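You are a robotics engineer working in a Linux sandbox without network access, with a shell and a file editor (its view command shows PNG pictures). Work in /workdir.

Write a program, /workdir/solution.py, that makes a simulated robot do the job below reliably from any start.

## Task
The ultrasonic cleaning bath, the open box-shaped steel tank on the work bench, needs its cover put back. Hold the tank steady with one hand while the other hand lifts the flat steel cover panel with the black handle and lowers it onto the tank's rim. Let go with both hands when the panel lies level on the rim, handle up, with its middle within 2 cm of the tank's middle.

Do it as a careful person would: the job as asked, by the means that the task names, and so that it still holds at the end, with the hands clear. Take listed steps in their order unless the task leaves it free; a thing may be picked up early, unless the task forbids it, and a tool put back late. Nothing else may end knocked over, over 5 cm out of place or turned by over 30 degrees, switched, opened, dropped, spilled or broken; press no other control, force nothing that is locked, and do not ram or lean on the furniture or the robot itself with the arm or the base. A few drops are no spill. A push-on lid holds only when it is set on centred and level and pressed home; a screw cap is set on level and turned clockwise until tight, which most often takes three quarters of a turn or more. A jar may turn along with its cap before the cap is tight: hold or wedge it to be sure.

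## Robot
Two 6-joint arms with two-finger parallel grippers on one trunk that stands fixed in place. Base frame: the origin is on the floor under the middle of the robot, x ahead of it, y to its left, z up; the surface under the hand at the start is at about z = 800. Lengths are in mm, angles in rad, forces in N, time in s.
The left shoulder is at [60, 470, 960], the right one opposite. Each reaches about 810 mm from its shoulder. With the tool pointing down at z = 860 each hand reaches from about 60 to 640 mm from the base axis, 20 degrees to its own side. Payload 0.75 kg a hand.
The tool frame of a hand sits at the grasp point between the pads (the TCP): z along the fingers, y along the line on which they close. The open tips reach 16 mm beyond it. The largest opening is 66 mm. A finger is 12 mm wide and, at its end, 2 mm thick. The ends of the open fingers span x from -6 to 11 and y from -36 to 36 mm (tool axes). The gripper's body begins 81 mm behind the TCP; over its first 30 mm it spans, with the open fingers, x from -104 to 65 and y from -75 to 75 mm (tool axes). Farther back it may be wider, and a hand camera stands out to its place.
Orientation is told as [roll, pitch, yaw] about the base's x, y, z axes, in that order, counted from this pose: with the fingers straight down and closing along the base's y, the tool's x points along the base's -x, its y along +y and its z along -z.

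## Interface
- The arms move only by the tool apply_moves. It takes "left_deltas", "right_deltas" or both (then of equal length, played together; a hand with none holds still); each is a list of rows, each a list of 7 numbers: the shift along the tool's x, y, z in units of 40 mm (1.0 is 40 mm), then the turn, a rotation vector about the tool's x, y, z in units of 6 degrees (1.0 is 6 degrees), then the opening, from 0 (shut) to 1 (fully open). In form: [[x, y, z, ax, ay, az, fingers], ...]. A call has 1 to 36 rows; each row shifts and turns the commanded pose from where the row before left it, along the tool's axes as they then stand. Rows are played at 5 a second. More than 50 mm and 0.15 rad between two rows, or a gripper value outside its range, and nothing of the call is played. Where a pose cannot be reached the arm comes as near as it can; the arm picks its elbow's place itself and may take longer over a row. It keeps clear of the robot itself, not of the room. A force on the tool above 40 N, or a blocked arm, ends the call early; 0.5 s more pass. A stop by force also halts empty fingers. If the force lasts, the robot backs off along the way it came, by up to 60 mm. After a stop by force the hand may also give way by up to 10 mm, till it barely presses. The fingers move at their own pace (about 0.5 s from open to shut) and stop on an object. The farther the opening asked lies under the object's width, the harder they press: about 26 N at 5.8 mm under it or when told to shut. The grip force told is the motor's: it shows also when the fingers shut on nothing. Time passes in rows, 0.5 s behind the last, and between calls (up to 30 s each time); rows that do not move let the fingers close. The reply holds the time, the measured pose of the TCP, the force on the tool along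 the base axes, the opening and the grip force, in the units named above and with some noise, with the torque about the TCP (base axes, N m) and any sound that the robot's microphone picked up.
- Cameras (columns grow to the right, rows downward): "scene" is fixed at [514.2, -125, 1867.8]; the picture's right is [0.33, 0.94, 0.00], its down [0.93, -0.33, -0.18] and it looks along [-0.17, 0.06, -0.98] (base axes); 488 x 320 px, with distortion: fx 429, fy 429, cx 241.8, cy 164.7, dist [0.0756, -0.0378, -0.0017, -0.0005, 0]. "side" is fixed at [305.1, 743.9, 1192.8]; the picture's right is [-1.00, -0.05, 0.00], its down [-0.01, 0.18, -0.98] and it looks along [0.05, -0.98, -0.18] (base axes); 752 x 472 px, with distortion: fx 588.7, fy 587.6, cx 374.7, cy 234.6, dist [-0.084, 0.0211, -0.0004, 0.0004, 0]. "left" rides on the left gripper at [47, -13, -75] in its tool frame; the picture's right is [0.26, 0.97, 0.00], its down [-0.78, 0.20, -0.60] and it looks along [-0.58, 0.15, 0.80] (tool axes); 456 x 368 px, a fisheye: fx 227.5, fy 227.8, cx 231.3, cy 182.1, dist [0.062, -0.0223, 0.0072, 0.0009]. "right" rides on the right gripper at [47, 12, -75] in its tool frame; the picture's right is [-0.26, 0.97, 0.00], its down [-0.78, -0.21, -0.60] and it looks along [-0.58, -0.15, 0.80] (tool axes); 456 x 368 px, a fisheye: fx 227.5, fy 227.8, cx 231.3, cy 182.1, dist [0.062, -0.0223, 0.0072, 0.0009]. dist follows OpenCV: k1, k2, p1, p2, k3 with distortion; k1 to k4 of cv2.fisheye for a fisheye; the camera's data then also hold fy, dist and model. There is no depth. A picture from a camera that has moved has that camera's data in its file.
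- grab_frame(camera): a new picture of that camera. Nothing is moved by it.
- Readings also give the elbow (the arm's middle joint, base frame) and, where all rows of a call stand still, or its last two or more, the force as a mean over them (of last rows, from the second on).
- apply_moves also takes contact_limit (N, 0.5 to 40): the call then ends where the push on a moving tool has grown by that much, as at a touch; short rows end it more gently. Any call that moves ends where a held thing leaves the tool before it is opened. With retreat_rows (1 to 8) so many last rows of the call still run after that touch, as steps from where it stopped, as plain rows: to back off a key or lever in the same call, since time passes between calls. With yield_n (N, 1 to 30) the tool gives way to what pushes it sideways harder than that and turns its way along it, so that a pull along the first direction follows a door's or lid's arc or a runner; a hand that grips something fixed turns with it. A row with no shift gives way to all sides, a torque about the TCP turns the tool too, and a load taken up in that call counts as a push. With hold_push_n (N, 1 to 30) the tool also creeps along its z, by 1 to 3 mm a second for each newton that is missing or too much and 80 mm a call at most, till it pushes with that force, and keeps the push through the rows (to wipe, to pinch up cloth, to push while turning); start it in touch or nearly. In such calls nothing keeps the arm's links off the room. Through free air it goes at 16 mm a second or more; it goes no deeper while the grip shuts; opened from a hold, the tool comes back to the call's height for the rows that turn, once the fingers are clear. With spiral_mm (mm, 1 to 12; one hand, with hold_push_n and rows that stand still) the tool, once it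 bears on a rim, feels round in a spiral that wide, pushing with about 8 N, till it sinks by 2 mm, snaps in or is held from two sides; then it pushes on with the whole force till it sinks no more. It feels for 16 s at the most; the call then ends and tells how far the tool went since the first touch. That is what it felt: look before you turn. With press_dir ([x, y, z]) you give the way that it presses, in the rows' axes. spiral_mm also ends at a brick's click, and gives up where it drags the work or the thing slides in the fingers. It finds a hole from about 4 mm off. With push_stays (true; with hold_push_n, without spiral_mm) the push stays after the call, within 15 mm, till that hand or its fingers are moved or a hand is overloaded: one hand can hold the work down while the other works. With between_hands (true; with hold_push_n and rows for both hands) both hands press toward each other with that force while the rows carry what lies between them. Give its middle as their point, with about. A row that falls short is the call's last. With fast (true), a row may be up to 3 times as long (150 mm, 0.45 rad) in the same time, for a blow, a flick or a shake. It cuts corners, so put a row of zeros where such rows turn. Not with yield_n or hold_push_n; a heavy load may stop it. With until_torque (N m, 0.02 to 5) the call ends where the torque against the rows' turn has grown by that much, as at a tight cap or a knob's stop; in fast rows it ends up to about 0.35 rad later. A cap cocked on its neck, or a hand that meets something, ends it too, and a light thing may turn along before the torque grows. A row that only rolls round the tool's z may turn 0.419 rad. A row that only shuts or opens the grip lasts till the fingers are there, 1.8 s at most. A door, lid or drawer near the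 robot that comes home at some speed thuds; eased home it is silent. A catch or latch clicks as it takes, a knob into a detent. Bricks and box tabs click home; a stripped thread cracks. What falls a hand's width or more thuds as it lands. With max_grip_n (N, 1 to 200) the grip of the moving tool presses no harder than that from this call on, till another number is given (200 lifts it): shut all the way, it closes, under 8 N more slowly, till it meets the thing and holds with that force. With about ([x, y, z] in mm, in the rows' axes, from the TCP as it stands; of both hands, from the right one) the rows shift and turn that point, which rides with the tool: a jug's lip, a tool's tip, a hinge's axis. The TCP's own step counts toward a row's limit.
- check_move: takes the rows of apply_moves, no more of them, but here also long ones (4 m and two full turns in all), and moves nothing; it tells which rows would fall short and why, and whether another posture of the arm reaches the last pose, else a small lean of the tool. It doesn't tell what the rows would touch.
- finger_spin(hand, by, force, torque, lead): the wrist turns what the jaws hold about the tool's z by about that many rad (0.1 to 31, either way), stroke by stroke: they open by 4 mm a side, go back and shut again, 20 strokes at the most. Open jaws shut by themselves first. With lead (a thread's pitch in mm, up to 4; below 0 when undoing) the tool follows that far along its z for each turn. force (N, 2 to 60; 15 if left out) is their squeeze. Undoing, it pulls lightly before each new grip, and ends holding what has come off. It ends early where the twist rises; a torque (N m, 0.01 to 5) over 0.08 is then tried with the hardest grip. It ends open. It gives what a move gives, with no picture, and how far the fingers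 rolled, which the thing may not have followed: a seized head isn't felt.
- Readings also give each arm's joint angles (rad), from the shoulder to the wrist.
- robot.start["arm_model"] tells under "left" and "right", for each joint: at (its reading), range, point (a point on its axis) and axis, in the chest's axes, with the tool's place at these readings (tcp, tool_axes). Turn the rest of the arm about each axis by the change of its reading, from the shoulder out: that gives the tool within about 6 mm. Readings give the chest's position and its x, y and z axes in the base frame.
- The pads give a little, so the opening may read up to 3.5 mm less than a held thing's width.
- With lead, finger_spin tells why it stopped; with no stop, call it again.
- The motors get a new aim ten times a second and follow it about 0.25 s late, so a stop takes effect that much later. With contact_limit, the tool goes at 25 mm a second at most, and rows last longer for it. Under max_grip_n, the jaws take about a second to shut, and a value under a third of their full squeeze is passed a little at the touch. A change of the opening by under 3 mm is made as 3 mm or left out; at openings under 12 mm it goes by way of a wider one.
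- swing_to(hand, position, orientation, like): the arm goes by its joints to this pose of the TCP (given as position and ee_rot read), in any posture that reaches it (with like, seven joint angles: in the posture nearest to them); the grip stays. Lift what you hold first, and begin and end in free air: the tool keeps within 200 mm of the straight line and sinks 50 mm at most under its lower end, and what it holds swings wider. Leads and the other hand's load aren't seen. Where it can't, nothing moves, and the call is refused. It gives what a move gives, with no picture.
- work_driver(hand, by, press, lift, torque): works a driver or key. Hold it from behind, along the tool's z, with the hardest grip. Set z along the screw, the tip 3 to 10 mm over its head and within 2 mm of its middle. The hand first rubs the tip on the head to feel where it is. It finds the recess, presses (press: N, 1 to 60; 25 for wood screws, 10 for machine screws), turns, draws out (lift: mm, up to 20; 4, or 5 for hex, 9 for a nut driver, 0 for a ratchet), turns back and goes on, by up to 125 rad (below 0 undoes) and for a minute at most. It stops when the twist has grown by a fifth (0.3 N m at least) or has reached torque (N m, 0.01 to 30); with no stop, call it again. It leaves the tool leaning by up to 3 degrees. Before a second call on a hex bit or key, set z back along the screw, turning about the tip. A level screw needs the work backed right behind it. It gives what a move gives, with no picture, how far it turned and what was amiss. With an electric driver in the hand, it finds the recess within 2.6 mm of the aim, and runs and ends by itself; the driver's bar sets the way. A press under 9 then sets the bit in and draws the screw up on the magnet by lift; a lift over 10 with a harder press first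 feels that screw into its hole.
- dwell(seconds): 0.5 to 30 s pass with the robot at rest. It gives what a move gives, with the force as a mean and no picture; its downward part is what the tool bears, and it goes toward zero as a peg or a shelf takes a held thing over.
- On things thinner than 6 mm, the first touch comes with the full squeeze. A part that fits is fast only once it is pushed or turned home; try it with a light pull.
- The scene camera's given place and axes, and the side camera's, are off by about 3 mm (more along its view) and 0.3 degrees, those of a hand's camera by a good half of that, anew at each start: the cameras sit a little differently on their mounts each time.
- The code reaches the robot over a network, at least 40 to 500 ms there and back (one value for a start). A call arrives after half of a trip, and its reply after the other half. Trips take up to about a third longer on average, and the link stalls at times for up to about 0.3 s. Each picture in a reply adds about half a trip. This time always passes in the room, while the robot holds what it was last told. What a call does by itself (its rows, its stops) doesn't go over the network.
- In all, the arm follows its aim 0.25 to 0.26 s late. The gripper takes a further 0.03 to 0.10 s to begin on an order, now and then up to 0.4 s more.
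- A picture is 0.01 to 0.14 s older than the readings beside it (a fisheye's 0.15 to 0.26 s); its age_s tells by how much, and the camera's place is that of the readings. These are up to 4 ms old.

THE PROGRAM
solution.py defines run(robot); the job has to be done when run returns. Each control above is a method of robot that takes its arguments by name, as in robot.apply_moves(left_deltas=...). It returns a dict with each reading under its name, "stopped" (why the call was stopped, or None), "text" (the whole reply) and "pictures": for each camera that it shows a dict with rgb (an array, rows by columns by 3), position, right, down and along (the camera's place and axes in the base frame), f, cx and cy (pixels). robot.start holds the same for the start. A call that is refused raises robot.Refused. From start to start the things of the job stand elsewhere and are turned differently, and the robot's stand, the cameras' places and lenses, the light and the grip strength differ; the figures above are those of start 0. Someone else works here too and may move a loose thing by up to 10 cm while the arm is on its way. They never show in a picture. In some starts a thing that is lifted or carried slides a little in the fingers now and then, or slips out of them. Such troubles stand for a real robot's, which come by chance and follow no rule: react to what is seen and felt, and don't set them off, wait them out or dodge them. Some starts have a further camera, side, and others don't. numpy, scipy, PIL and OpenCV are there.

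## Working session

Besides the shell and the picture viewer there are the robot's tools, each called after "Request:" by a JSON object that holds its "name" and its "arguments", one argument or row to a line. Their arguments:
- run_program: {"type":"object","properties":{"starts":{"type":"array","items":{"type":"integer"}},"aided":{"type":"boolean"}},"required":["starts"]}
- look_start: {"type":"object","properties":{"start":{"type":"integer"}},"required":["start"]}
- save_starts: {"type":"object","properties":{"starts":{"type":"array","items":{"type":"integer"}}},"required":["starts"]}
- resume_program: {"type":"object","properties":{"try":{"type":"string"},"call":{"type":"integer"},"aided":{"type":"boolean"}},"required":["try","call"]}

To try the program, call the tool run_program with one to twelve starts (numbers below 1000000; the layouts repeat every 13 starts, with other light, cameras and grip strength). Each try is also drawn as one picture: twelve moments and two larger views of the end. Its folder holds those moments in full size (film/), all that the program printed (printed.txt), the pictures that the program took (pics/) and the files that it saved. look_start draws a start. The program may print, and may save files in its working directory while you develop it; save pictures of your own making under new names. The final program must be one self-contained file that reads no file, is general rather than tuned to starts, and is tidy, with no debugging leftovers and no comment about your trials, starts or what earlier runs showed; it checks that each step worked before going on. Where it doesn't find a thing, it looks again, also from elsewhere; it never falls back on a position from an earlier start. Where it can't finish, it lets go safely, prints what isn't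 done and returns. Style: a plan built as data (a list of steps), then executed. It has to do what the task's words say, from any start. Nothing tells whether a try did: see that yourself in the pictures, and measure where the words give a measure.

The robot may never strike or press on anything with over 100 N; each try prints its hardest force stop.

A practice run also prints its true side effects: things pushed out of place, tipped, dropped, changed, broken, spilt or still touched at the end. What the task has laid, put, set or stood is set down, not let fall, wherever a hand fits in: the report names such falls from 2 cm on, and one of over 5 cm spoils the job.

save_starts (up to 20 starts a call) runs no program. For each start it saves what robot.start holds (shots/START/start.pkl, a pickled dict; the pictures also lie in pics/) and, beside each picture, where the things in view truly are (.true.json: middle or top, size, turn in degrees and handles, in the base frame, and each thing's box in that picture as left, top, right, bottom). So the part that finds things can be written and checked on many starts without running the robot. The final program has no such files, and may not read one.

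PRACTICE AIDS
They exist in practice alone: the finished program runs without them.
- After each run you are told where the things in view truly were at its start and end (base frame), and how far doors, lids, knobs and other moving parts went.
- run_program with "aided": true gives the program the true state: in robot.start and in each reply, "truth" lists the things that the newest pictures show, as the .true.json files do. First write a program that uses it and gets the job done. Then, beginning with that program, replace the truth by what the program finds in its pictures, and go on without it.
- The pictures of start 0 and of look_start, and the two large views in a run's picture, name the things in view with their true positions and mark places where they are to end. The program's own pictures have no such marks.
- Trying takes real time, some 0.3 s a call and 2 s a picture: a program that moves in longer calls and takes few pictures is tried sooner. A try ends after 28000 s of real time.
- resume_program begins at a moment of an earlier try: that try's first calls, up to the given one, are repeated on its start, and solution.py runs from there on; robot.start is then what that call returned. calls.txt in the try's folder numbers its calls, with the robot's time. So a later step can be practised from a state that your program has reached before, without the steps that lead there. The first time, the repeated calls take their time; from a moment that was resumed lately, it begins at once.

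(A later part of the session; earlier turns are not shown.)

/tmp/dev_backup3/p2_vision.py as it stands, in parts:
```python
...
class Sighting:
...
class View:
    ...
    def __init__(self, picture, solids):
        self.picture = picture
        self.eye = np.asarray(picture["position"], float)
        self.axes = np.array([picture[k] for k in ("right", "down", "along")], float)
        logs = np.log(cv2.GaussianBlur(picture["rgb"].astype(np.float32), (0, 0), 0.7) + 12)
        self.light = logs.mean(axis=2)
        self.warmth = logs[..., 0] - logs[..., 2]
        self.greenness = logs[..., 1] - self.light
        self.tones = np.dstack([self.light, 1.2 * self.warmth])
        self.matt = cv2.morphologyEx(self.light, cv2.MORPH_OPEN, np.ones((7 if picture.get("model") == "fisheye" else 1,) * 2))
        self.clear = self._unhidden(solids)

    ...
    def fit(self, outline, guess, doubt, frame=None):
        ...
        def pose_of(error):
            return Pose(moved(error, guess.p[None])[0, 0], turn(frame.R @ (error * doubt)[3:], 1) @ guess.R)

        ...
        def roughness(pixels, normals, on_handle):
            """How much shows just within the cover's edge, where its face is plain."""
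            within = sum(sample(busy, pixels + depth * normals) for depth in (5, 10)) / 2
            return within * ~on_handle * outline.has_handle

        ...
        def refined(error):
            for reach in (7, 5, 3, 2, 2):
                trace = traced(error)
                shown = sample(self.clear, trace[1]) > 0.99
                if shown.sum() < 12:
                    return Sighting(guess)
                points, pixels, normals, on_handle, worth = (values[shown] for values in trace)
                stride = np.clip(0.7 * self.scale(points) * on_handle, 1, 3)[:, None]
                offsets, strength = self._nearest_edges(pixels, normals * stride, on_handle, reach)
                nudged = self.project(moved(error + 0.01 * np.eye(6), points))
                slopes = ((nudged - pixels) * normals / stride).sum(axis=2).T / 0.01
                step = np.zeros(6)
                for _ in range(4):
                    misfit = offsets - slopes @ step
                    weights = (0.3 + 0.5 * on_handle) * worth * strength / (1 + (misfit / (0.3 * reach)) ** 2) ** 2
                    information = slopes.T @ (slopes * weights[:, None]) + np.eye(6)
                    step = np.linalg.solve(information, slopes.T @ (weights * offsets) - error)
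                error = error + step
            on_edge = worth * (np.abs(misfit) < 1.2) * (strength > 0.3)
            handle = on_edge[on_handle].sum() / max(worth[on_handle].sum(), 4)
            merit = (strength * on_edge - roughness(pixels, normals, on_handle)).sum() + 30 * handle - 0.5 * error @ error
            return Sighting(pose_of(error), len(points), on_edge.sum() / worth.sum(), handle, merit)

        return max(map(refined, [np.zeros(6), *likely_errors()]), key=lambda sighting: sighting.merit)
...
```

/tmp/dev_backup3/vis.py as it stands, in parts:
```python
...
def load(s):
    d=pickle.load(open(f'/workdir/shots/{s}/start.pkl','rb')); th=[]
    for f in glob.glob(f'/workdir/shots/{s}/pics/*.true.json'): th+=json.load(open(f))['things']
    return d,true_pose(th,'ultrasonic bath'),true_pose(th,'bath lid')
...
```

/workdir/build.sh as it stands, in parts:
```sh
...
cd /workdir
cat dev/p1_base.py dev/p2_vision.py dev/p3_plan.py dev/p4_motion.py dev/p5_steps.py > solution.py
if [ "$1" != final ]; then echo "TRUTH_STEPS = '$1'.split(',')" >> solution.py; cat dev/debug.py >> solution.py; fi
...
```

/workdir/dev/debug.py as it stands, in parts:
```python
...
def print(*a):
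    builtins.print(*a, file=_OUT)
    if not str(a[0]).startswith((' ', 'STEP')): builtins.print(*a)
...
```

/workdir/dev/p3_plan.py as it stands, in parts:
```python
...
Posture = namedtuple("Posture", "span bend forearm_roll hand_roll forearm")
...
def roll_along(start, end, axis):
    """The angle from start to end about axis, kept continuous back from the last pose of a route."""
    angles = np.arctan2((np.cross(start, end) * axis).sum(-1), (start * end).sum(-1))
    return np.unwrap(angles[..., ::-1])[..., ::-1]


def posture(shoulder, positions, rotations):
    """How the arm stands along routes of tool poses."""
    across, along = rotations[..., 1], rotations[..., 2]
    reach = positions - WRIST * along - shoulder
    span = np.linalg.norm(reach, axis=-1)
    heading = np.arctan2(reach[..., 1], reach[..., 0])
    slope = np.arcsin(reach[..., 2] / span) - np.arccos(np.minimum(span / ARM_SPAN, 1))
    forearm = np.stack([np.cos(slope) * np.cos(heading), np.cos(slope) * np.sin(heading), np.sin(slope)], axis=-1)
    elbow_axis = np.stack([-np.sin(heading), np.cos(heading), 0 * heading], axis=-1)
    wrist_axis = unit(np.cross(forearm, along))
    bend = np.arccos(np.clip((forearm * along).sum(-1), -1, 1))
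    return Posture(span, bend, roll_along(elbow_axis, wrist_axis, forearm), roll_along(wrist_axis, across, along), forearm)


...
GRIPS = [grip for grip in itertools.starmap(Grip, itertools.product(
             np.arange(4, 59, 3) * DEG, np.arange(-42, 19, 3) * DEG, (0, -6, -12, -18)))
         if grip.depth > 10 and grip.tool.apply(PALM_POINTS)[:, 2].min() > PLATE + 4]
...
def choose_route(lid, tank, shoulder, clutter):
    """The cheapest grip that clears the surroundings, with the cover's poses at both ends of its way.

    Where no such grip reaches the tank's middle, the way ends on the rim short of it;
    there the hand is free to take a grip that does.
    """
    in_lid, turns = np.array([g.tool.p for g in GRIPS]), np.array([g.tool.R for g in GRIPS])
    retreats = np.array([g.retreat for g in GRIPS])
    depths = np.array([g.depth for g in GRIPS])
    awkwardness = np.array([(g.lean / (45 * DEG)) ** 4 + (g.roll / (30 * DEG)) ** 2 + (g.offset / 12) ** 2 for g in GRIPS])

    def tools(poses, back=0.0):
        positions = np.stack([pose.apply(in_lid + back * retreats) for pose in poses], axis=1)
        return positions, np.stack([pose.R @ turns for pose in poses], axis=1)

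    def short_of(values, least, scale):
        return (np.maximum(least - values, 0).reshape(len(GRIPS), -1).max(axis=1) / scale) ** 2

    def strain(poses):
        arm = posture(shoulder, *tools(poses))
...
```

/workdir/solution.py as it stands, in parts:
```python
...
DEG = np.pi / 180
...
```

```bash
cd /workdir && cp -r dev /tmp/dev_backup4 && python - <<'EOF'
import re
p='dev/p2_vision.py'
s=open(p).read()
old='''        self.matt = cv2.morphologyEx(self.light, cv2.MORPH_OPEN, np.ones((7 if picture.get("model") == "fisheye" else 1,) * 2))
'''
new='''        glint = 7 if picture.get("model") == "fisheye" else 1
        self.matt = cv2.morphologyEx(self.light, cv2.MORPH_OPEN, np.ones((glint, glint)))
'''
assert old in s
s=s.replace(old,new)
old='''            merit = (strength * on_edge - roughness(pixels, normals, on_handle)).sum() + 30 * handle - 0.5 * error @ error
            return Sighting(pose_of(error), len(points), on_edge.sum() / worth.sum(), handle, merit)
'''
new='''            support = (strength * on_edge - roughness(pixels, normals, on_handle)).sum()
            merit = support + 30 * handle - 0.5 * error @ error
            return Sighting(pose_of(error), len(points), on_edge.sum() / worth.sum(), handle, merit)
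'''
assert old in s
s=s.replace(old,new)
if not s.endswith("\n\n\n"):
    s=s.rstrip("\n")+"\n\n"
open(p,'w').write(s)
p='dev/p3_plan.py'
s=open(p).read()
old='''    return Posture(span, bend, roll_along(elbow_axis, wrist_axis, forearm), roll_along(wrist_axis, across, along), forearm)
'''
new='''    rolls = roll_along(elbow_axis, wrist_axis, forearm), roll_along(wrist_axis, across, along)
    return Posture(span, bend, *rolls, forearm)
'''
assert old in s
s=s.replace(old,new)
old='''    awkwardness = np.array([(g.lean / (45 * DEG)) ** 4 + (g.roll / (30 * DEG)) ** 2 + (g.offset / 12) ** 2 for g in GRIPS])
'''
new='''    awkwardness = np.array([(g.lean / (45 * DEG)) ** 4 + (g.roll / (30 * DEG)) ** 2 + (g.offset / 12) ** 2
                            for g in GRIPS])
'''
assert old in s
s=s.replace(old,new)
open(p,'w').write(s)
EOF
./build.sh final; awk 'length > 120 {print FILENAME": "FNR": "length}' solution.py; grep -n -B3 -A1 "^# -----" solution.py | head -70; grep -n "truth\|open(\|pickle\|TRUTH" solution.py
```

```text
43-    """A step did not work."""
44-
45-
46:# ---------------------------------------------------------------- geometry
47-
--
143-    return Pose(np.array(reading[f"{hand}_position"], float), angles.as_matrix() @ FINGERS_DOWN)
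144-
145-
146:# ------------------------------------------------------------------ vision
147-
--
463-        return offsets[choice] + np.clip(fine, -0.25, 0.25), strength[pick]
464-
465-
466:# ------------------------------------------------------- choosing the grip
467-
--
630-    return min(routes, key=lambda route: route.cost)
631-
632-
633:# ------------------------------------------------------------------ motion
634-
--
798-        return View(picture, self.left.solids(camera) + self.right.solids(camera))
799-
800-
801:# ----------------------------------------------------------------- finding
802-
--
875-    raise Trouble("the hand's camera does not show it where it should be")
876-
877-
878:# ------------------------------------------------------------------- steps
879-
--
1170-    lower_cover(job)
1171-
1172-
1173:# -------------------------------------------------------------------- plan
1174-
```

Request:
{"name": "run_program", "arguments": {
  "starts": [100,101,102,103,104,105,106],
  "aided": false
}}

```text
start 100: the program ran to its end; ended at 367 s after 232 calls; force stops 0; side effects: none; picture: runs/021_start100/film.png
truly, at the start (base frame, mm): ultrasonic bath middle [448.0, 150.0, 890.0], turned 90.0 degrees; bath lid middle [473.0, -96.0, 816.0], turned 6.0 degrees; ultrasonic bath timer knob middle [544.0, 184.0, 832.0], turned to 0.0 degrees (shut 0.0, open 270.0); macro pad power switch middle [519.0, 298.0, 818.0], turned to -0.0 degrees (shut 0.0, open 24.0); macro pad d key middle [516.0, 323.0, 820.0], slid to -0.0 (shut 0.0, open 4.0); macro pad c key middle [516.0, 347.0, 820.0], slid to -0.0 (shut 0.0, open 4.0); air duster trigger key middle [300.0, -450.0, 969.0], slid to -0.0 (shut 0.0, open 2.0);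 macro pad b key middle [516.0, 371.0, 820.0], slid to -0.0 (shut 0.0, open 4.0); macro pad middle [540.0, 350.0, 810.0], turned -90.0 degrees; macro pad a key middle [516.0, 395.0, 820.0], slid to -0.0 (shut 0.0, open 4.0); air duster middle [343.0, -450.0, 883.0], turned 90.0 degrees
truly, at the end (base frame, mm): ultrasonic bath middle [449.0, 150.0, 890.0], turned 90.0 degrees; bath lid middle [451.0, 151.0, 996.0], turned 88.0 degrees; air duster trigger key middle [300.0, -450.0, 969.0], slid to -0.0 (shut 0.0, open 2.0); air duster middle [343.0, -450.0, 883.0], turned 90.0 degrees; macro pad d key middle [516.0, 323.0, 820.0], slid to -0.0 (shut 0.0, open 4.0); macro pad c key middle [516.0, 347.0, 820.0], slid to -0.0 (shut 0.0, open 4.0); macro pad b key middle [516.0, 371.0, 820.0], slid to -0.0 (shut 0.0, open 4.0); macro pad power switch middle [519.0, 298.0, 818.0], turned to -0.0 degrees (shut 0.0, open 24.0); macro pad a key middle [516.0, 395.0, 820.0], slid to -0.0 (shut 0.0, open 4.0); macro pad middle [540.0, 350.0, 810.0], turned -90.0 degrees; ultrasonic bath timer knob middle [546.0, 183.0, 832.0], turned to 0.0 degrees (shut 0.0, open 270.0); battery tester test key middle [528.0, 482.0, 822.0], slid to -0.0 (shut 0.0, open 2.0); battery tester middle [550.0, 500.0, 814.0], turned -90.0 degrees; key switch middle [650.0, 300.0, 810.0], turned -90.0 degrees; key switch middle [650.0, 340.0, 810.0], turned -90.0 degrees; key switch middle [650.0, 380.0, 810.0], turned -90.0 degrees
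truly, parts that move: ultrasonic bath timer knob turns from 0 (shut) to 270 (open) degrees: 0 at the start, 0 to 0 on the way, 0 at the end; macro pad power switch turns from 0 (shut) to 24 (open) degrees: -0 at the start, -0 to -0 on the way, -0 at the end; macro pad d key slides from 0 (shut) to 4 (open) mm: -0 at the start, -0 to -0 on the way, -0 at the end; macro pad c key slides from 0 (shut) to 4 (open) mm: -0 at the start, -0 to -0 on the way, -0 at the end; air duster trigger key slides from 0 (shut) to 2 (open) mm: -0 at the start, -0 to -0 on the way, -0 at the end; macro pad b key slides from 0 (shut) to 4 (open) mm: -0 at the start, -0 to -0 on the way, -0 at the end; macro pad a key slides from 0 (shut) to 4 (open) mm: -0 at the start, -0 to -0 on the way, -0 at the end; battery tester test key slides from 0 (shut) to 2 (open) mm: -0 at the start, -0 to -0 on the way, -0 at the end
Could not lift the cover: it has slid towards the fingertips.
Could not raise the cover above the rim: the right arm stopped (stopped in row 4 (right hand): the held thing left the tool; the commanded pose is now the measured one).
Could not confirm that the cover is seated: it lies askew, 73 mm off the tank's middle.
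Done: the cover lies on the rim, 4 mm from the tank's middle.

start 101: the program ran to its end; ended at 177 s after 94 calls; force stops 0; side effects: none; picture: runs/021_start101/film.png
truly, at the start (base frame, mm): ultrasonic bath middle [498.0, 100.0, 890.0], turned 90.0 degrees; bath lid middle [408.0, -172.0, 816.0], turned -167.0 degrees; air duster trigger key middle [350.0, -500.0, 969.0], slid to -0.0 (shut 0.0, open 2.0); air duster middle [392.0, -500.0, 883.0], turned 90.0 degrees
truly, at the end (base frame, mm): ultrasonic bath middle [499.0, 100.0, 890.0], turned 90.0 degrees; bath lid middle [502.0, 99.0, 996.0], turned -91.0 degrees; air duster trigger key middle [350.0, -500.0, 969.0], slid to -0.0 (shut 0.0, open 2.0); air duster middle [392.0, -500.0, 883.0], turned 90.0 degrees; macro pad d key middle [566.0, 273.0, 820.0], slid to -0.0 (shut 0.0, open 4.0); macro pad c key middle [566.0, 297.0, 820.0], slid to -0.0 (shut 0.0, open 4.0); macro pad power switch middle [569.0, 248.0, 818.0], turned to -0.0 degrees (shut 0.0, open 24.0); macro pad b key middle [566.0, 321.0, 820.0], slid to -0.0 (shut 0.0, open 4.0); macro pad a key middle [566.0, 345.0, 820.0], slid to -0.0 (shut 0.0, open 4.0); macro pad middle [590.0, 300.0, 810.0], turned -90.0 degrees; key switch middle [700.0, 250.0, 810.0], turned -90.0 degrees; key switch middle [700.0, 290.0, 810.0], turned -90.0 degrees; switch tray middle [700.0, 290.0, 806.0], turned -90.0 degrees; key switch middle [700.0, 330.0, 810.0], turned -90.0 degrees
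truly, parts that move: air duster trigger key slides from 0 (shut) to 2 (open) mm: -0 at the start, -0 to -0 on the way, -0 at the end; macro pad d key slides from 0 (shut) to 4 (open) mm: -0 at the start, -0 to -0 on the way, -0 at the end; macro pad power switch turns from 0 (shut) to 24 (open) degrees: -0 at the start, -0 to -0 on the way, -0 at the end; macro pad c key slides from 0 (shut) to 4 (open) mm: -0 at the start, -0 to -0 on the way, -0 at the end; macro pad b key slides from 0 (shut) to 4 (open) mm: -0 at the start, -0 to -0 on the way, -0 at the end; macro pad a key slides from 0 (shut) to 4 (open) mm: -0 at the start, -0 to -0 on the way, -0 at the end; label printer print key slides from 0 (shut) to 2 (open) mm: -0 at the start, -0 to -0 on the way, -0 at the end; label printer power switch turns from 0 (shut) to 24 (open) degrees: -0 at the start, -0 to -0 on the way, -0 at the end
Done: the cover lies on the rim, 6 mm from the tank's middle.

start 102: the program ran to its end; ended at 189 s after 138 calls; force stops 0; side effects: none; picture: runs/021_start102/film.png
truly, at the start (base frame, mm): ultrasonic bath middle [448.0, 150.0, 890.0], turned 90.0 degrees; bath lid middle [493.0, -123.0, 816.0], turned -166.0 degrees; ultrasonic bath timer knob middle [544.0, 184.0, 832.0], turned to 0.0 degrees (shut 0.0, open 270.0); air duster trigger key middle [300.0, -450.0, 969.0], slid to -0.0 (shut 0.0, open 2.0); air duster middle [342.0, -450.0, 883.0], turned 90.0 degrees; macro pad b key middle [516.0, 371.0, 820.0], slid to -0.0 (shut 0.0, open 4.0); macro pad middle [540.0, 350.0, 810.0], turned -90.0 degrees; macro pad a key middle [516.0, 395.0, 820.0], slid to -0.0 (shut 0.0, open 4.0); badge blank middle [520.0, -320.0,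 803.0], turned -90.0 degrees
truly, at the end (base frame, mm): ultrasonic bath middle [449.0, 149.0, 890.0], turned 90.0 degrees; bath lid middle [453.0, 151.0, 996.0], turned -91.0 degrees; air duster trigger key middle [300.0, -450.0, 969.0], slid to -0.0 (shut 0.0, open 2.0); air duster middle [342.0, -450.0, 883.0], turned 90.0 degrees; macro pad d key middle [516.0, 323.0, 820.0], slid to -0.0 (shut 0.0, open 4.0); macro pad c key middle [516.0, 347.0, 820.0], slid to -0.0 (shut 0.0, open 4.0); macro pad power switch middle [519.0, 298.0, 818.0], turned to -0.0 degrees (shut 0.0, open 24.0); macro pad b key middle [516.0, 371.0, 820.0], slid to -0.0 (shut 0.0, open 4.0); macro pad a key middle [516.0, 395.0, 820.0], slid to -0.0 (shut 0.0, open 4.0); macro pad middle [540.0, 350.0, 810.0], turned -90.0 degrees; ultrasonic bath timer knob middle [545.0, 183.0, 832.0], turned to 0.0 degrees (shut 0.0, open 270.0); battery tester test key middle [528.0, 482.0, 822.0], slid to -0.0 (shut 0.0, open 2.0); battery tester middle [550.0, 500.0, 814.0], turned -90.0 degrees; key switch middle [650.0, 300.0, 810.0], turned -90.0 degrees; key switch middle [650.0, 340.0, 810.0], turned -90.0 degrees; switch tray middle [650.0, 340.0, 806.0], turned -90.0 degrees
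truly, parts that move: ultrasonic bath timer knob turns from 0 (shut) to 270 (open) degrees: 0 at the start, 0 to 0 on the way, 0 at the end; air duster trigger key slides from 0 (shut) to 2 (open) mm: -0 at the start, -0 to -0 on the way, -0 at the end; macro pad b key slides from 0 (shut) to 4 (open) mm: -0 at the start, -0 to -0 on the way, -0 at the end; macro pad a key slides from 0 (shut) to 4 (open) mm: -0 at the start, -0 to -0 on the way, -0 at the end; battery tester test key slides from 0 (shut) to 2 (open) mm: -0 at the start, -0 to -0 on the way, -0 at the end; macro pad d key slides from 0 (shut) to 4 (open) mm: -0 at the start, -0 to -0 on the way, -0 at the end; macro pad c key slides from 0 (shut) to 4 (open) mm: -0 at the start, -0 to -0 on the way, -0 at the end; macro pad power switch turns from 0 (shut) to 24 (open) degrees: -0 at the start, -0 to -0 on the way, -0 at the end
Could not confirm that the cover is seated: it lies askew, 11 mm off the tank's middle.
Done: the cover lies on the rim, 5 mm from the tank's middle.

start 103: the program ran to its end; ended at 117 s after 76 calls; force stops 0; side effects: none; picture: runs/021_start103/film.png
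truly, at the start (base frame, mm): ultrasonic bath middle [448.0, 100.0, 890.0], turned 90.0 degrees; bath lid middle [360.0, -302.0, 816.0], turned -71.0 degrees; air duster trigger key middle [300.0, -500.0, 969.0], slid to -0.0 (shut 0.0, open 2.0); air duster middle [342.0, -500.0, 883.0], turned 90.0 degrees; ultrasonic bath timer knob middle [544.0, 134.0, 832.0], turned to 0.0 degrees (shut 0.0, open 270.0); badge blank middle [520.0, -370.0, 803.0], turned -90.0 degrees; macro pad middle [540.0, 300.0, 810.0], turned -90.0 degrees
truly, at the end (base frame, mm): ultrasonic bath middle [448.0, 100.0, 890.0], turned 90.0 degrees; bath lid middle [448.0, 96.0, 996.0], turned 88.0 degrees; air duster trigger key middle [300.0, -500.0, 969.0], slid to -0.0 (shut 0.0, open 2.0); air duster middle [342.0, -500.0, 883.0], turned 90.0 degrees; macro pad d key middle [516.0, 273.0, 820.0], slid to -0.0 (shut 0.0, open 4.0); macro pad c key middle [516.0, 297.0, 820.0], slid to -0.0 (shut 0.0, open 4.0); macro pad b key middle [516.0, 321.0, 820.0], slid to -0.0 (shut 0.0, open 4.0); macro pad power switch middle [519.0, 248.0, 818.0], turned to -0.0 degrees (shut 0.0, open 24.0); macro pad a key middle [516.0, 345.0, 820.0], slid to -0.0 (shut 0.0, open 4.0); macro pad middle [540.0, 300.0, 810.0], turned -90.0 degrees; battery tester test key middle [528.0, 432.0, 822.0], slid to -0.0 (shut 0.0, open 2.0); ultrasonic bath timer knob middle [545.0, 133.0, 832.0], turned to 0.0 degrees (shut 0.0, open 270.0); battery tester middle [550.0, 450.0, 814.0], turned -90.0 degrees; key switch middle [650.0, 290.0, 810.0], turned -90.0 degrees; key switch middle [650.0, 250.0, 810.0], turned -90.0 degrees; key switch middle [650.0, 330.0, 810.0], turned -90.0 degrees
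truly, parts that move: air duster trigger key slides from 0 (shut) to 2 (open) mm: -0 at the start, -0 to -0 on the way, -0 at the end; ultrasonic bath timer knob turns from 0 (shut) to 270 (open) degrees: 0 at the start, 0 to 0 on the way, 0 at the end; macro pad a key slides from 0 (shut) to 4 (open) mm: -0 at the start, -0 to -0 on the way, -0 at the end; macro pad b key slides from 0 (shut) to 4 (open) mm: -0 at the start, -0 to -0 on the way, -0 at the end; battery tester test key slides from 0 (shut) to 2 (open) mm: -0 at the start, -0 to -0 on the way, -0 at the end; macro pad d key slides from 0 (shut) to 4 (open) mm: -0 at the start, -0 to -0 on the way, -0 at the end; macro pad c key slides from 0 (shut) to 4 (open) mm: -0 at the start, -0 to -0 on the way, -0 at the end; macro pad power switch turns from 0 (shut) to 24 (open) degrees: -0 at the start, -0 to -0 on the way, -0 at the end
Done: the cover lies on the rim, 2 mm from the tank's middle.

start 104: the program ran to its end; ended at 224 s after 147 calls; force stops 0; side effects: none; picture: runs/021_start104/film.png
truly, at the start (base frame, mm): ultrasonic bath middle [448.0, 100.0, 890.0], turned 90.0 degrees; bath lid middle [359.0, -299.0, 816.0], turned 88.0 degrees; air duster trigger key middle [300.0, -500.0, 969.0], slid to -0.0 (shut 0.0, open 2.0); ultrasonic bath timer knob middle [544.0, 134.0, 832.0], turned to 0.0 degrees (shut 0.0, open 270.0); air duster middle [343.0, -500.0, 883.0], turned 90.0 degrees; badge blank middle [520.0, -370.0, 803.0], turned -90.0 degrees; macro pad middle [540.0, 300.0, 810.0], turned -90.0 degrees
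truly, at the end (base frame, mm): ultrasonic bath middle [449.0, 100.0, 890.0], turned 90.0 degrees; bath lid middle [444.0, 99.0, 996.0], turned 87.0 degrees; air duster trigger key middle [300.0, -500.0, 969.0], slid to -0.0 (shut 0.0, open 2.0); air duster middle [343.0, -500.0, 883.0], turned 90.0 degrees; macro pad d key middle [516.0, 273.0, 820.0], slid to -0.0 (shut 0.0, open 4.0); macro pad c key middle [516.0, 297.0, 820.0], slid to -0.0 (shut 0.0, open 4.0); macro pad power switch middle [519.0, 248.0, 818.0], turned to -0.0 degrees (shut 0.0, open 24.0); macro pad b key middle [516.0, 321.0, 820.0], slid to -0.0 (shut 0.0, open 4.0); macro pad a key middle [516.0, 345.0, 820.0], slid to -0.0 (shut 0.0, open 4.0); macro pad middle [540.0, 300.0, 810.0], turned -90.0 degrees; ultrasonic bath timer knob middle [545.0, 133.0, 832.0], turned to 0.0 degrees (shut 0.0, open 270.0); battery tester test key middle [528.0, 432.0, 822.0], slid to -0.0 (shut 0.0, open 2.0); battery tester middle [550.0, 450.0, 814.0], turned -90.0 degrees; key switch middle [650.0, 250.0, 810.0], turned -90.0 degrees; key switch middle [650.0, 290.0, 810.0], turned -90.0 degrees; switch tray middle [650.0, 290.0, 806.0], turned -90.0 degrees
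truly, parts that move: air duster trigger key slides from 0 (shut) to 2 (open) mm: -0 at the start, -0 to -0 on the way, -0 at the end; ultrasonic bath timer knob turns from 0 (shut) to 270 (open) degrees: 0 at the start, 0 to 0 on the way, 0 at the end; battery tester test key slides from 0 (shut) to 2 (open) mm: -0 at the start, -0 to -0 on the way, -0 at the end; macro pad d key slides from 0 (shut) to 4 (open) mm: -0 at the start, -0 to -0 on the way, -0 at the end; macro pad power switch turns from 0 (shut) to 24 (open) degrees: -0 at the start, -0 to -0 on the way, -0 at the end; macro pad c key slides from 0 (shut) to 4 (open) mm: -0 at the start, -0 to -0 on the way, -0 at the end; macro pad b key slides from 0 (shut) to 4 (open) mm: -0 at the start, -0 to -0 on the way, -0 at the end; macro pad a key slides from 0 (shut) to 4 (open) mm: -0 at the start, -0 to -0 on the way, -0 at the end
Could not confirm that the cover is seated: it lies askew, 74 mm off the tank's middle.
Done: the cover lies on the rim, 4 mm from the tank's middle.

start 105: the program ran to its end; ended at 117 s after 82 calls; force stops 0; side effects: none; picture: runs/021_start105/film.png
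truly, at the start (base frame, mm): ultrasonic bath middle [448.0, 100.0, 890.0], turned 90.0 degrees; bath lid middle [495.0, -156.0, 816.0], turned -173.0 degrees; ultrasonic bath timer knob middle [544.0, 134.0, 832.0], turned to 0.0 degrees (shut 0.0, open 270.0); air duster trigger key middle [300.0, -500.0, 969.0], slid to -0.0 (shut 0.0, open 2.0); macro pad c key middle [516.0, 297.0, 820.0], slid to -0.0 (shut 0.0, open 4.0); macro pad b key middle [516.0, 321.0, 820.0], slid to -0.0 (shut 0.0, open 4.0); macro pad middle [540.0, 300.0, 810.0], turned -90.0 degrees; macro pad a key middle [516.0, 345.0, 820.0], slid to -0.0 (shut 0.0, open 4.0)
truly, at the end (base frame, mm): ultrasonic bath middle [448.0, 100.0, 890.0], turned 90.0 degrees; bath lid middle [449.0, 98.0, 996.0], turned -89.0 degrees; air duster trigger key middle [300.0, -500.0, 969.0], slid to -0.0 (shut 0.0, open 2.0); air duster middle [342.0, -500.0, 883.0], turned 90.0 degrees; macro pad d key middle [516.0, 273.0, 820.0], slid to -0.0 (shut 0.0, open 4.0); macro pad c key middle [516.0, 297.0, 820.0], slid to -0.0 (shut 0.0, open 4.0); macro pad b key middle [516.0, 321.0, 820.0], slid to -0.0 (shut 0.0, open 4.0); macro pad power switch middle [519.0, 248.0, 818.0], turned to -0.0 degrees (shut 0.0, open 24.0); macro pad a key middle [516.0, 345.0, 820.0], slid to -0.0 (shut 0.0, open 4.0); macro pad middle [540.0, 300.0, 810.0], turned -90.0 degrees; ultrasonic bath timer knob middle [545.0, 133.0, 832.0], turned to 0.0 degrees (shut 0.0, open 270.0); battery tester test key middle [528.0, 432.0, 822.0], slid to -0.0 (shut 0.0, open 2.0); battery tester middle [550.0, 450.0, 814.0], turned -90.0 degrees; key switch middle [650.0, 290.0, 810.0], turned -90.0 degrees; key switch middle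 [650.0, 250.0, 810.0], turned -90.0 degrees; key switch middle [650.0, 330.0, 810.0], turned -90.0 degrees
truly, parts that move: ultrasonic bath timer knob turns from 0 (shut) to 270 (open) degrees: 0 at the start, 0 to 0 on the way, 0 at the end; air duster trigger key slides from 0 (shut) to 2 (open) mm: -0 at the start, -0 to -0 on the way, -0 at the end; macro pad c key slides from 0 (shut) to 4 (open) mm: -0 at the start, -0 to -0 on the way, -0 at the end; macro pad b key slides from 0 (shut) to 4 (open) mm: -0 at the start, -0 to -0 on the way, -0 at the end; macro pad a key slides from 0 (shut) to 4 (open) mm: -0 at the start, -0 to -0 on the way, -0 at the end; battery tester test key slides from 0 (shut) to 2 (open) mm: -0 at the start, -0 to -0 on the way, -0 at the end; macro pad d key slides from 0 (shut) to 4 (open) mm: -0 at the start, -0 to -0 on the way, -0 at the end; macro pad power switch turns from 0 (shut) to 24 (open) degrees: -0 at the start, -0 to -0 on the way, -0 at the end
Done: the cover lies on the rim, 2 mm from the tank's middle.

start 106: the program ran to its end; ended at 150 s after 89 calls; force stops 0; side effects: none; picture: runs/021_start106/film.png
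truly, at the start (base frame, mm): ultrasonic bath middle [448.0, 50.0, 890.0], turned 90.0 degrees; bath lid middle [477.0, -253.0, 816.0], turned -8.0 degrees; air duster trigger key middle [300.0, -550.0, 969.0], slid to -0.0 (shut 0.0, open 2.0); macro pad d key middle [516.0, 223.0, 820.0], slid to -0.0 (shut 0.0, open 4.0); macro pad c key middle [516.0, 247.0, 820.0], slid to -0.0 (shut 0.0, open 4.0); macro pad b key middle [516.0, 271.0, 820.0], slid to -0.0 (shut 0.0, open 4.0); macro pad a key middle [516.0, 295.0, 820.0], slid to -0.0 (shut 0.0, open 4.0); macro pad middle [540.0, 250.0, 810.0], turned -90.0 degrees; air duster middle [343.0, -550.0, 883.0], turned 90.0 degrees
truly, at the end (base frame, mm): ultrasonic bath middle [449.0, 50.0, 890.0], turned 90.0 degrees; bath lid middle [453.0, 51.0, 996.0], turned 92.0 degrees; air duster trigger key middle [300.0, -550.0, 969.0], slid to -0.0 (shut 0.0, open 2.0); air duster middle [343.0, -550.0, 883.0], turned 90.0 degrees; macro pad d key middle [516.0, 223.0, 820.0], slid to -0.0 (shut 0.0, open 4.0); macro pad c key middle [516.0, 247.0, 820.0], slid to -0.0 (shut 0.0, open 4.0); macro pad power switch middle [519.0, 198.0, 818.0], turned to -0.0 degrees (shut 0.0, open 24.0); macro pad b key middle [516.0, 271.0, 820.0], slid to -0.0 (shut 0.0, open 4.0); macro pad a key middle [516.0, 295.0, 820.0], slid to -0.0 (shut 0.0, open 4.0); macro pad middle [540.0, 250.0, 810.0], turned -90.0 degrees; battery tester test key middle [528.0, 382.0, 822.0], slid to -0.0 (shut 0.0, open 2.0); battery tester middle [550.0, 400.0, 814.0], turned -90.0 degrees; key switch middle [650.0, 200.0, 810.0], turned -90.0 degrees; key switch middle [650.0, 240.0, 810.0], turned -90.0 degrees; switch tray middle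 [650.0, 240.0, 806.0], turned -90.0 degrees; key switch middle [650.0, 280.0, 810.0], turned -90.0 degrees
truly, parts that move: air duster trigger key slides from 0 (shut) to 2 (open) mm: -0 at the start, -0 to -0 on the way, -0 at the end; macro pad d key slides from 0 (shut) to 4 (open) mm: -0 at the start, -0 to -0 on the way, -0 at the end; macro pad c key slides from 0 (shut) to 4 (open) mm: -0 at the start, -0 to -0 on the way, -0 at the end; macro pad b key slides from 0 (shut) to 4 (open) mm: -0 at the start, -0 to -0 on the way, -0 at the end; macro pad a key slides from 0 (shut) to 4 (open) mm: -0 at the start, -0 to -0 on the way, -0 at the end; battery tester test key slides from 0 (shut) to 2 (open) mm: -0 at the start, -0 to -0 on the way, -0 at the end; macro pad power switch turns from 0 (shut) to 24 (open) degrees: -0 at the start, -0 to -0 on the way, -0 at the end; badge press ram slides from 0 (shut) to 60 (open) mm: -0 at the start, -0 to -0 on the way, -0 at the end
Could not bring the fingers astride the handle: the hand's camera does not show it where it should be.
Done: the cover lies on the rim, 6 mm from the tank's middle.
```

View /workdir/runs/021_start100/film.png

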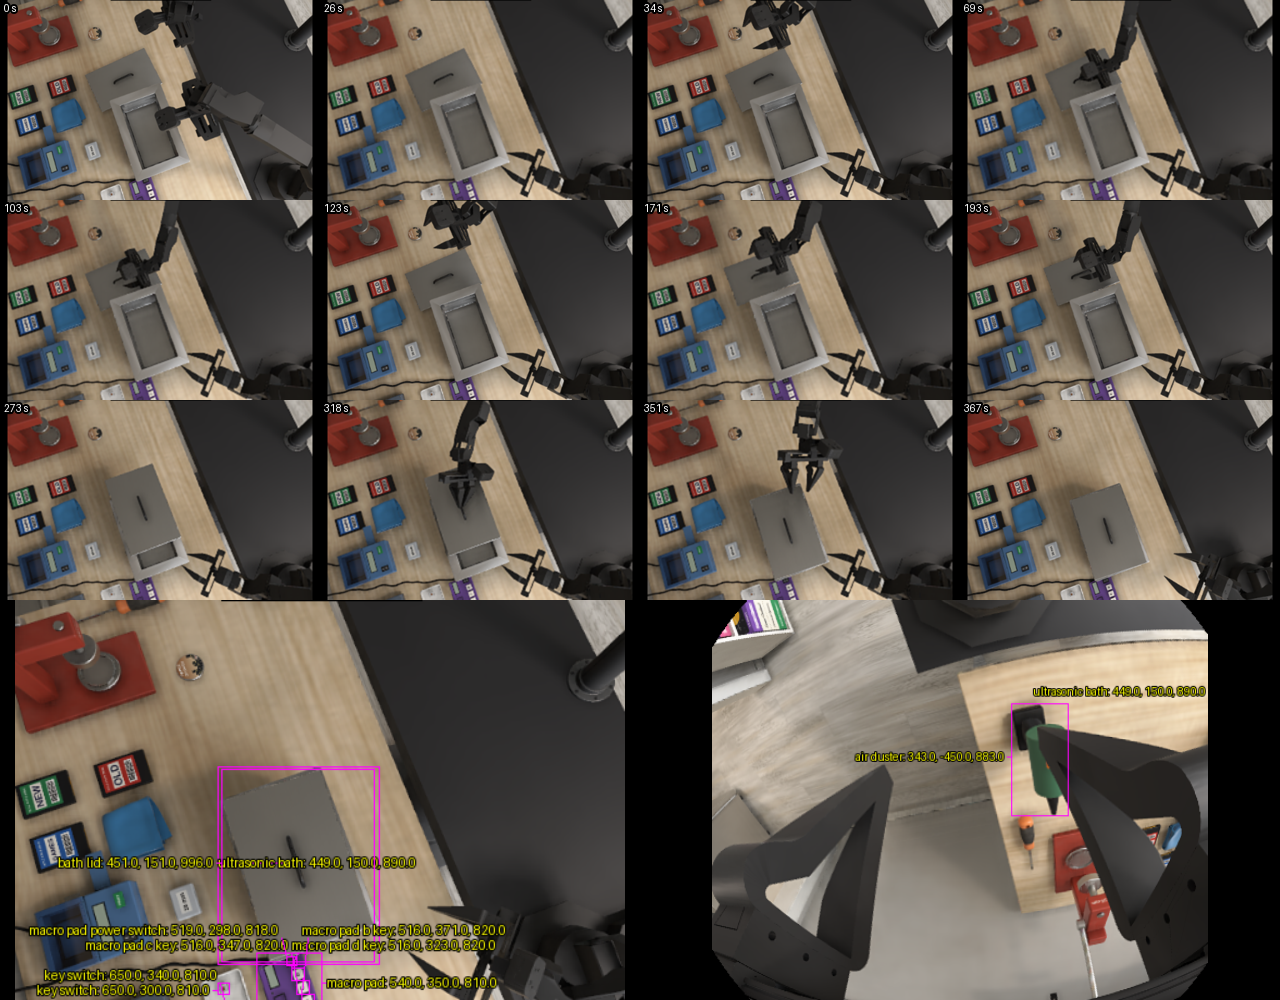

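```bash
cd /workdir && ls runs/021_start100 runs/021_start100/film; cut -c1-220 runs/021_start100/calls.txt | sed -n 1,130p
```

```text
runs/021_start100:
calls.txt
film
film.png
pics
printed.txt
solution.py

runs/021_start100/film:
00_0s.png
01_26s.png
02_34s.png
03_69s.png
04_103s.png
05_123s.png
06_171s.png
07_193s.png
08_273s.png
09_318s.png
10_351s.png
11_367s.png
1 2.3 s apply_moves
2 5.8 s apply_moves
3 6.1 s grab_frame
4 11.5 s swing_to
5 11.8 s grab_frame
6 15.2 s apply_moves
7 15.4 s grab_frame
8 18.3 s apply_moves
9 19.4 s apply_moves
10 19.6 s grab_frame
11 21.9 s apply_moves
12 25.9 s apply_moves
13 26.2 s grab_frame
14 27.8 s grab_frame
15 34.1 s swing_to
16 34.3 s grab_frame
17 38.8 s apply_moves
18 39.0 s grab_frame
19 40.8 s grab_frame
20 43.8 s apply_moves
21 45.4 s apply_moves
22 45.6 s grab_frame
23 47.8 s apply_moves
24 49.0 s apply_moves
25 50.6 s apply_moves
26 52.3 s apply_moves
27 53.5 s apply_moves
28 55.2 s apply_moves
29 55.4 s grab_frame
30 57.3 s apply_moves
31 58.8 s apply_moves
32 60.4 s apply_moves
33 62.0 s apply_moves
34 63.3 s apply_moves
35 65.1 s apply_moves
36 66.8 s apply_moves
37 68.0 s apply_moves
38 69.2 s apply_moves
39 70.3 s apply_moves
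40 71.5 s apply_moves
41 72.6 s apply_moves
42 74.4 s apply_moves
43 74.7 s grab_frame
44 76.5 s apply_moves
45 79.0 s apply_moves
46 80.2 s apply_moves
47 81.3 s apply_moves
48 82.5 s apply_moves
49 83.7 s apply_moves
50 84.9 s apply_moves
51 86.0 s apply_moves
52 87.2 s apply_moves
53 88.6 s apply_moves
54 90.3 s apply_moves
55 91.5 s apply_moves
56 92.7 s apply_moves
57 93.8 s apply_moves
58 94.9 s apply_moves
59 96.0 s apply_moves
60 97.2 s apply_moves
61 98.3 s apply_moves
62 99.7 s apply_moves
63 100.9 s apply_moves
64 102.2 s apply_moves
65 103.4 s apply_moves
66 104.5 s apply_moves
67 106.3 s apply_moves
68 107.5 s apply_moves
69 109.3 s apply_moves
70 112.7 s apply_moves
71 115.1 s swing_to
72 116.9 s apply_moves
73 117.1 s grab_frame
74 122.8 s swing_to
75 123.3 s grab_frame
76 127.8 s apply_moves
77 128.0 s grab_frame
78 129.8 s grab_frame
79 132.7 s apply_moves
80 133.9 s apply_moves
81 134.1 s grab_frame
82 136.1 s apply_moves
83 137.7 s apply_moves
84 138.8 s apply_moves
85 140.0 s apply_moves
86 141.1 s apply_moves
87 141.4 s grab_frame
88 143.4 s apply_moves
89 144.6 s apply_moves
90 146.2 s apply_moves
91 147.5 s apply_moves
92 148.9 s apply_moves
93 150.6 s apply_moves
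94 151.8 s apply_moves
95 152.9 s apply_moves
96 154.1 s apply_moves
97 155.4 s apply_moves
98 156.5 s apply_moves
99 157.7 s apply_moves
100 159.2 s apply_moves
101 159.5 s grab_frame
102 161.7 s apply_moves
103 163.7 s apply_moves
104 165.4 s apply_moves
105 166.6 s apply_moves
106 167.7 s apply_moves
107 168.9 s apply_moves
108 170.1 s apply_moves
109 171.2 s apply_moves
110 173.1 s apply_moves
111 175.1 s apply_moves
112 177.4 s apply_moves
113 179.8 s swing_to
114 181.6 s apply_moves
115 181.9 s grab_frame
116 187.7 s swing_to
117 187.9 s grab_frame
118 192.7 s apply_moves
119 192.9 s grab_frame
120 194.6 s grab_frame
121 197.6 s apply_moves
122 197.8 s grab_frame
123 199.7 s apply_moves
124 201.2 s apply_moves
125 202.4 s apply_moves
126 202.6 s grab_frame
127 204.6 s apply_moves
128 206.3 s apply_moves
129 207.7 s apply_moves
130 209.4 s apply_moves
```

```bash
cd /workdir && ls runs/021_start100/pics | grep png | tr '\n' ' '; echo; ls runs/021_start106/pics | grep png | tr '\n' ' '; echo; cat runs/021_start100/printed.txt; python - <<'EOF'
import json,glob
for f in sorted(glob.glob('/workdir/runs/021_start100/pics/*right.json')):
    d=json.load(open(f)); print(f.split('/')[-1], [round(x) for x in d['position']])
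EOF
```

```text
000_left.png 000_right.png 000_scene.png 000_side.png 004_scene.png 007_scene.png 009_left.png 013_left.png 017_scene.png 018_scene.png 021_scene.png 023_scene.png 024_right.png 028_right.png 036_right.png 054_right.png 091_scene.png 093_scene.png 095_scene.png 096_right.png 099_right.png 106_right.png 122_right.png 139_scene.png 141_scene.png 143_scene.png 144_right.png 146_right.png 150_right.png 164_right.png 168_right.png 171_right.png 174_right.png 202_scene.png 203_scene.png 205_scene.png 207_scene.png 208_right.png 210_right.png 217_right.png 234_right.png 237_right.png 244_scene.png 261_scene.png 265_scene.png 
000_left.png 000_right.png 000_scene.png 000_side.png 004_scene.png 006_scene.png 008_left.png 012_left.png 017_scene.png 018_scene.png 021_scene.png 023_scene.png 024_right.png 026_right.png 027_right.png 035_scene.png 038_scene.png 040_scene.png 041_right.png 043_right.png 047_right.png 059_right.png 065_right.png 068_right.png 071_right.png 084_scene.png 103_scene.png 108_scene.png 
Could not lift the cover: it has slid towards the fingertips.
Could not raise the cover above the rim: the right arm stopped (stopped in row 4 (right hand): the held thing left the tool; the commanded pose is now the measured one).
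Could not confirm that the cover is seated: it lies askew, 73 mm off the tank's middle.
Done: the cover lies on the rim, 4 mm from the tank's middle.
000_right.json [231, -66, 1176]
024_right.json [379, -110, 918]
028_right.json [383, -90, 866]
036_right.json [384, -97, 841]
054_right.json [384, -97, 869]
096_right.json [382, -104, 921]
099_right.json [385, -88, 865]
106_right.json [386, -95, 841]
122_right.json [385, -96, 865]
144_right.json [383, -100, 919]
146_right.json [384, -104, 864]
150_right.json [388, -109, 844]
164_right.json [388, -113, 862]
168_right.json [389, -107, 1100]
171_right.json [402, -35, 1105]
174_right.json [421, -10, 1076]
208_right.json [409, -49, 1083]
210_right.json [415, -20, 1039]
217_right.json [425, -22, 1017]
234_right.json [431, -25, 1025]
237_right.json [434, 50, 1027]
```

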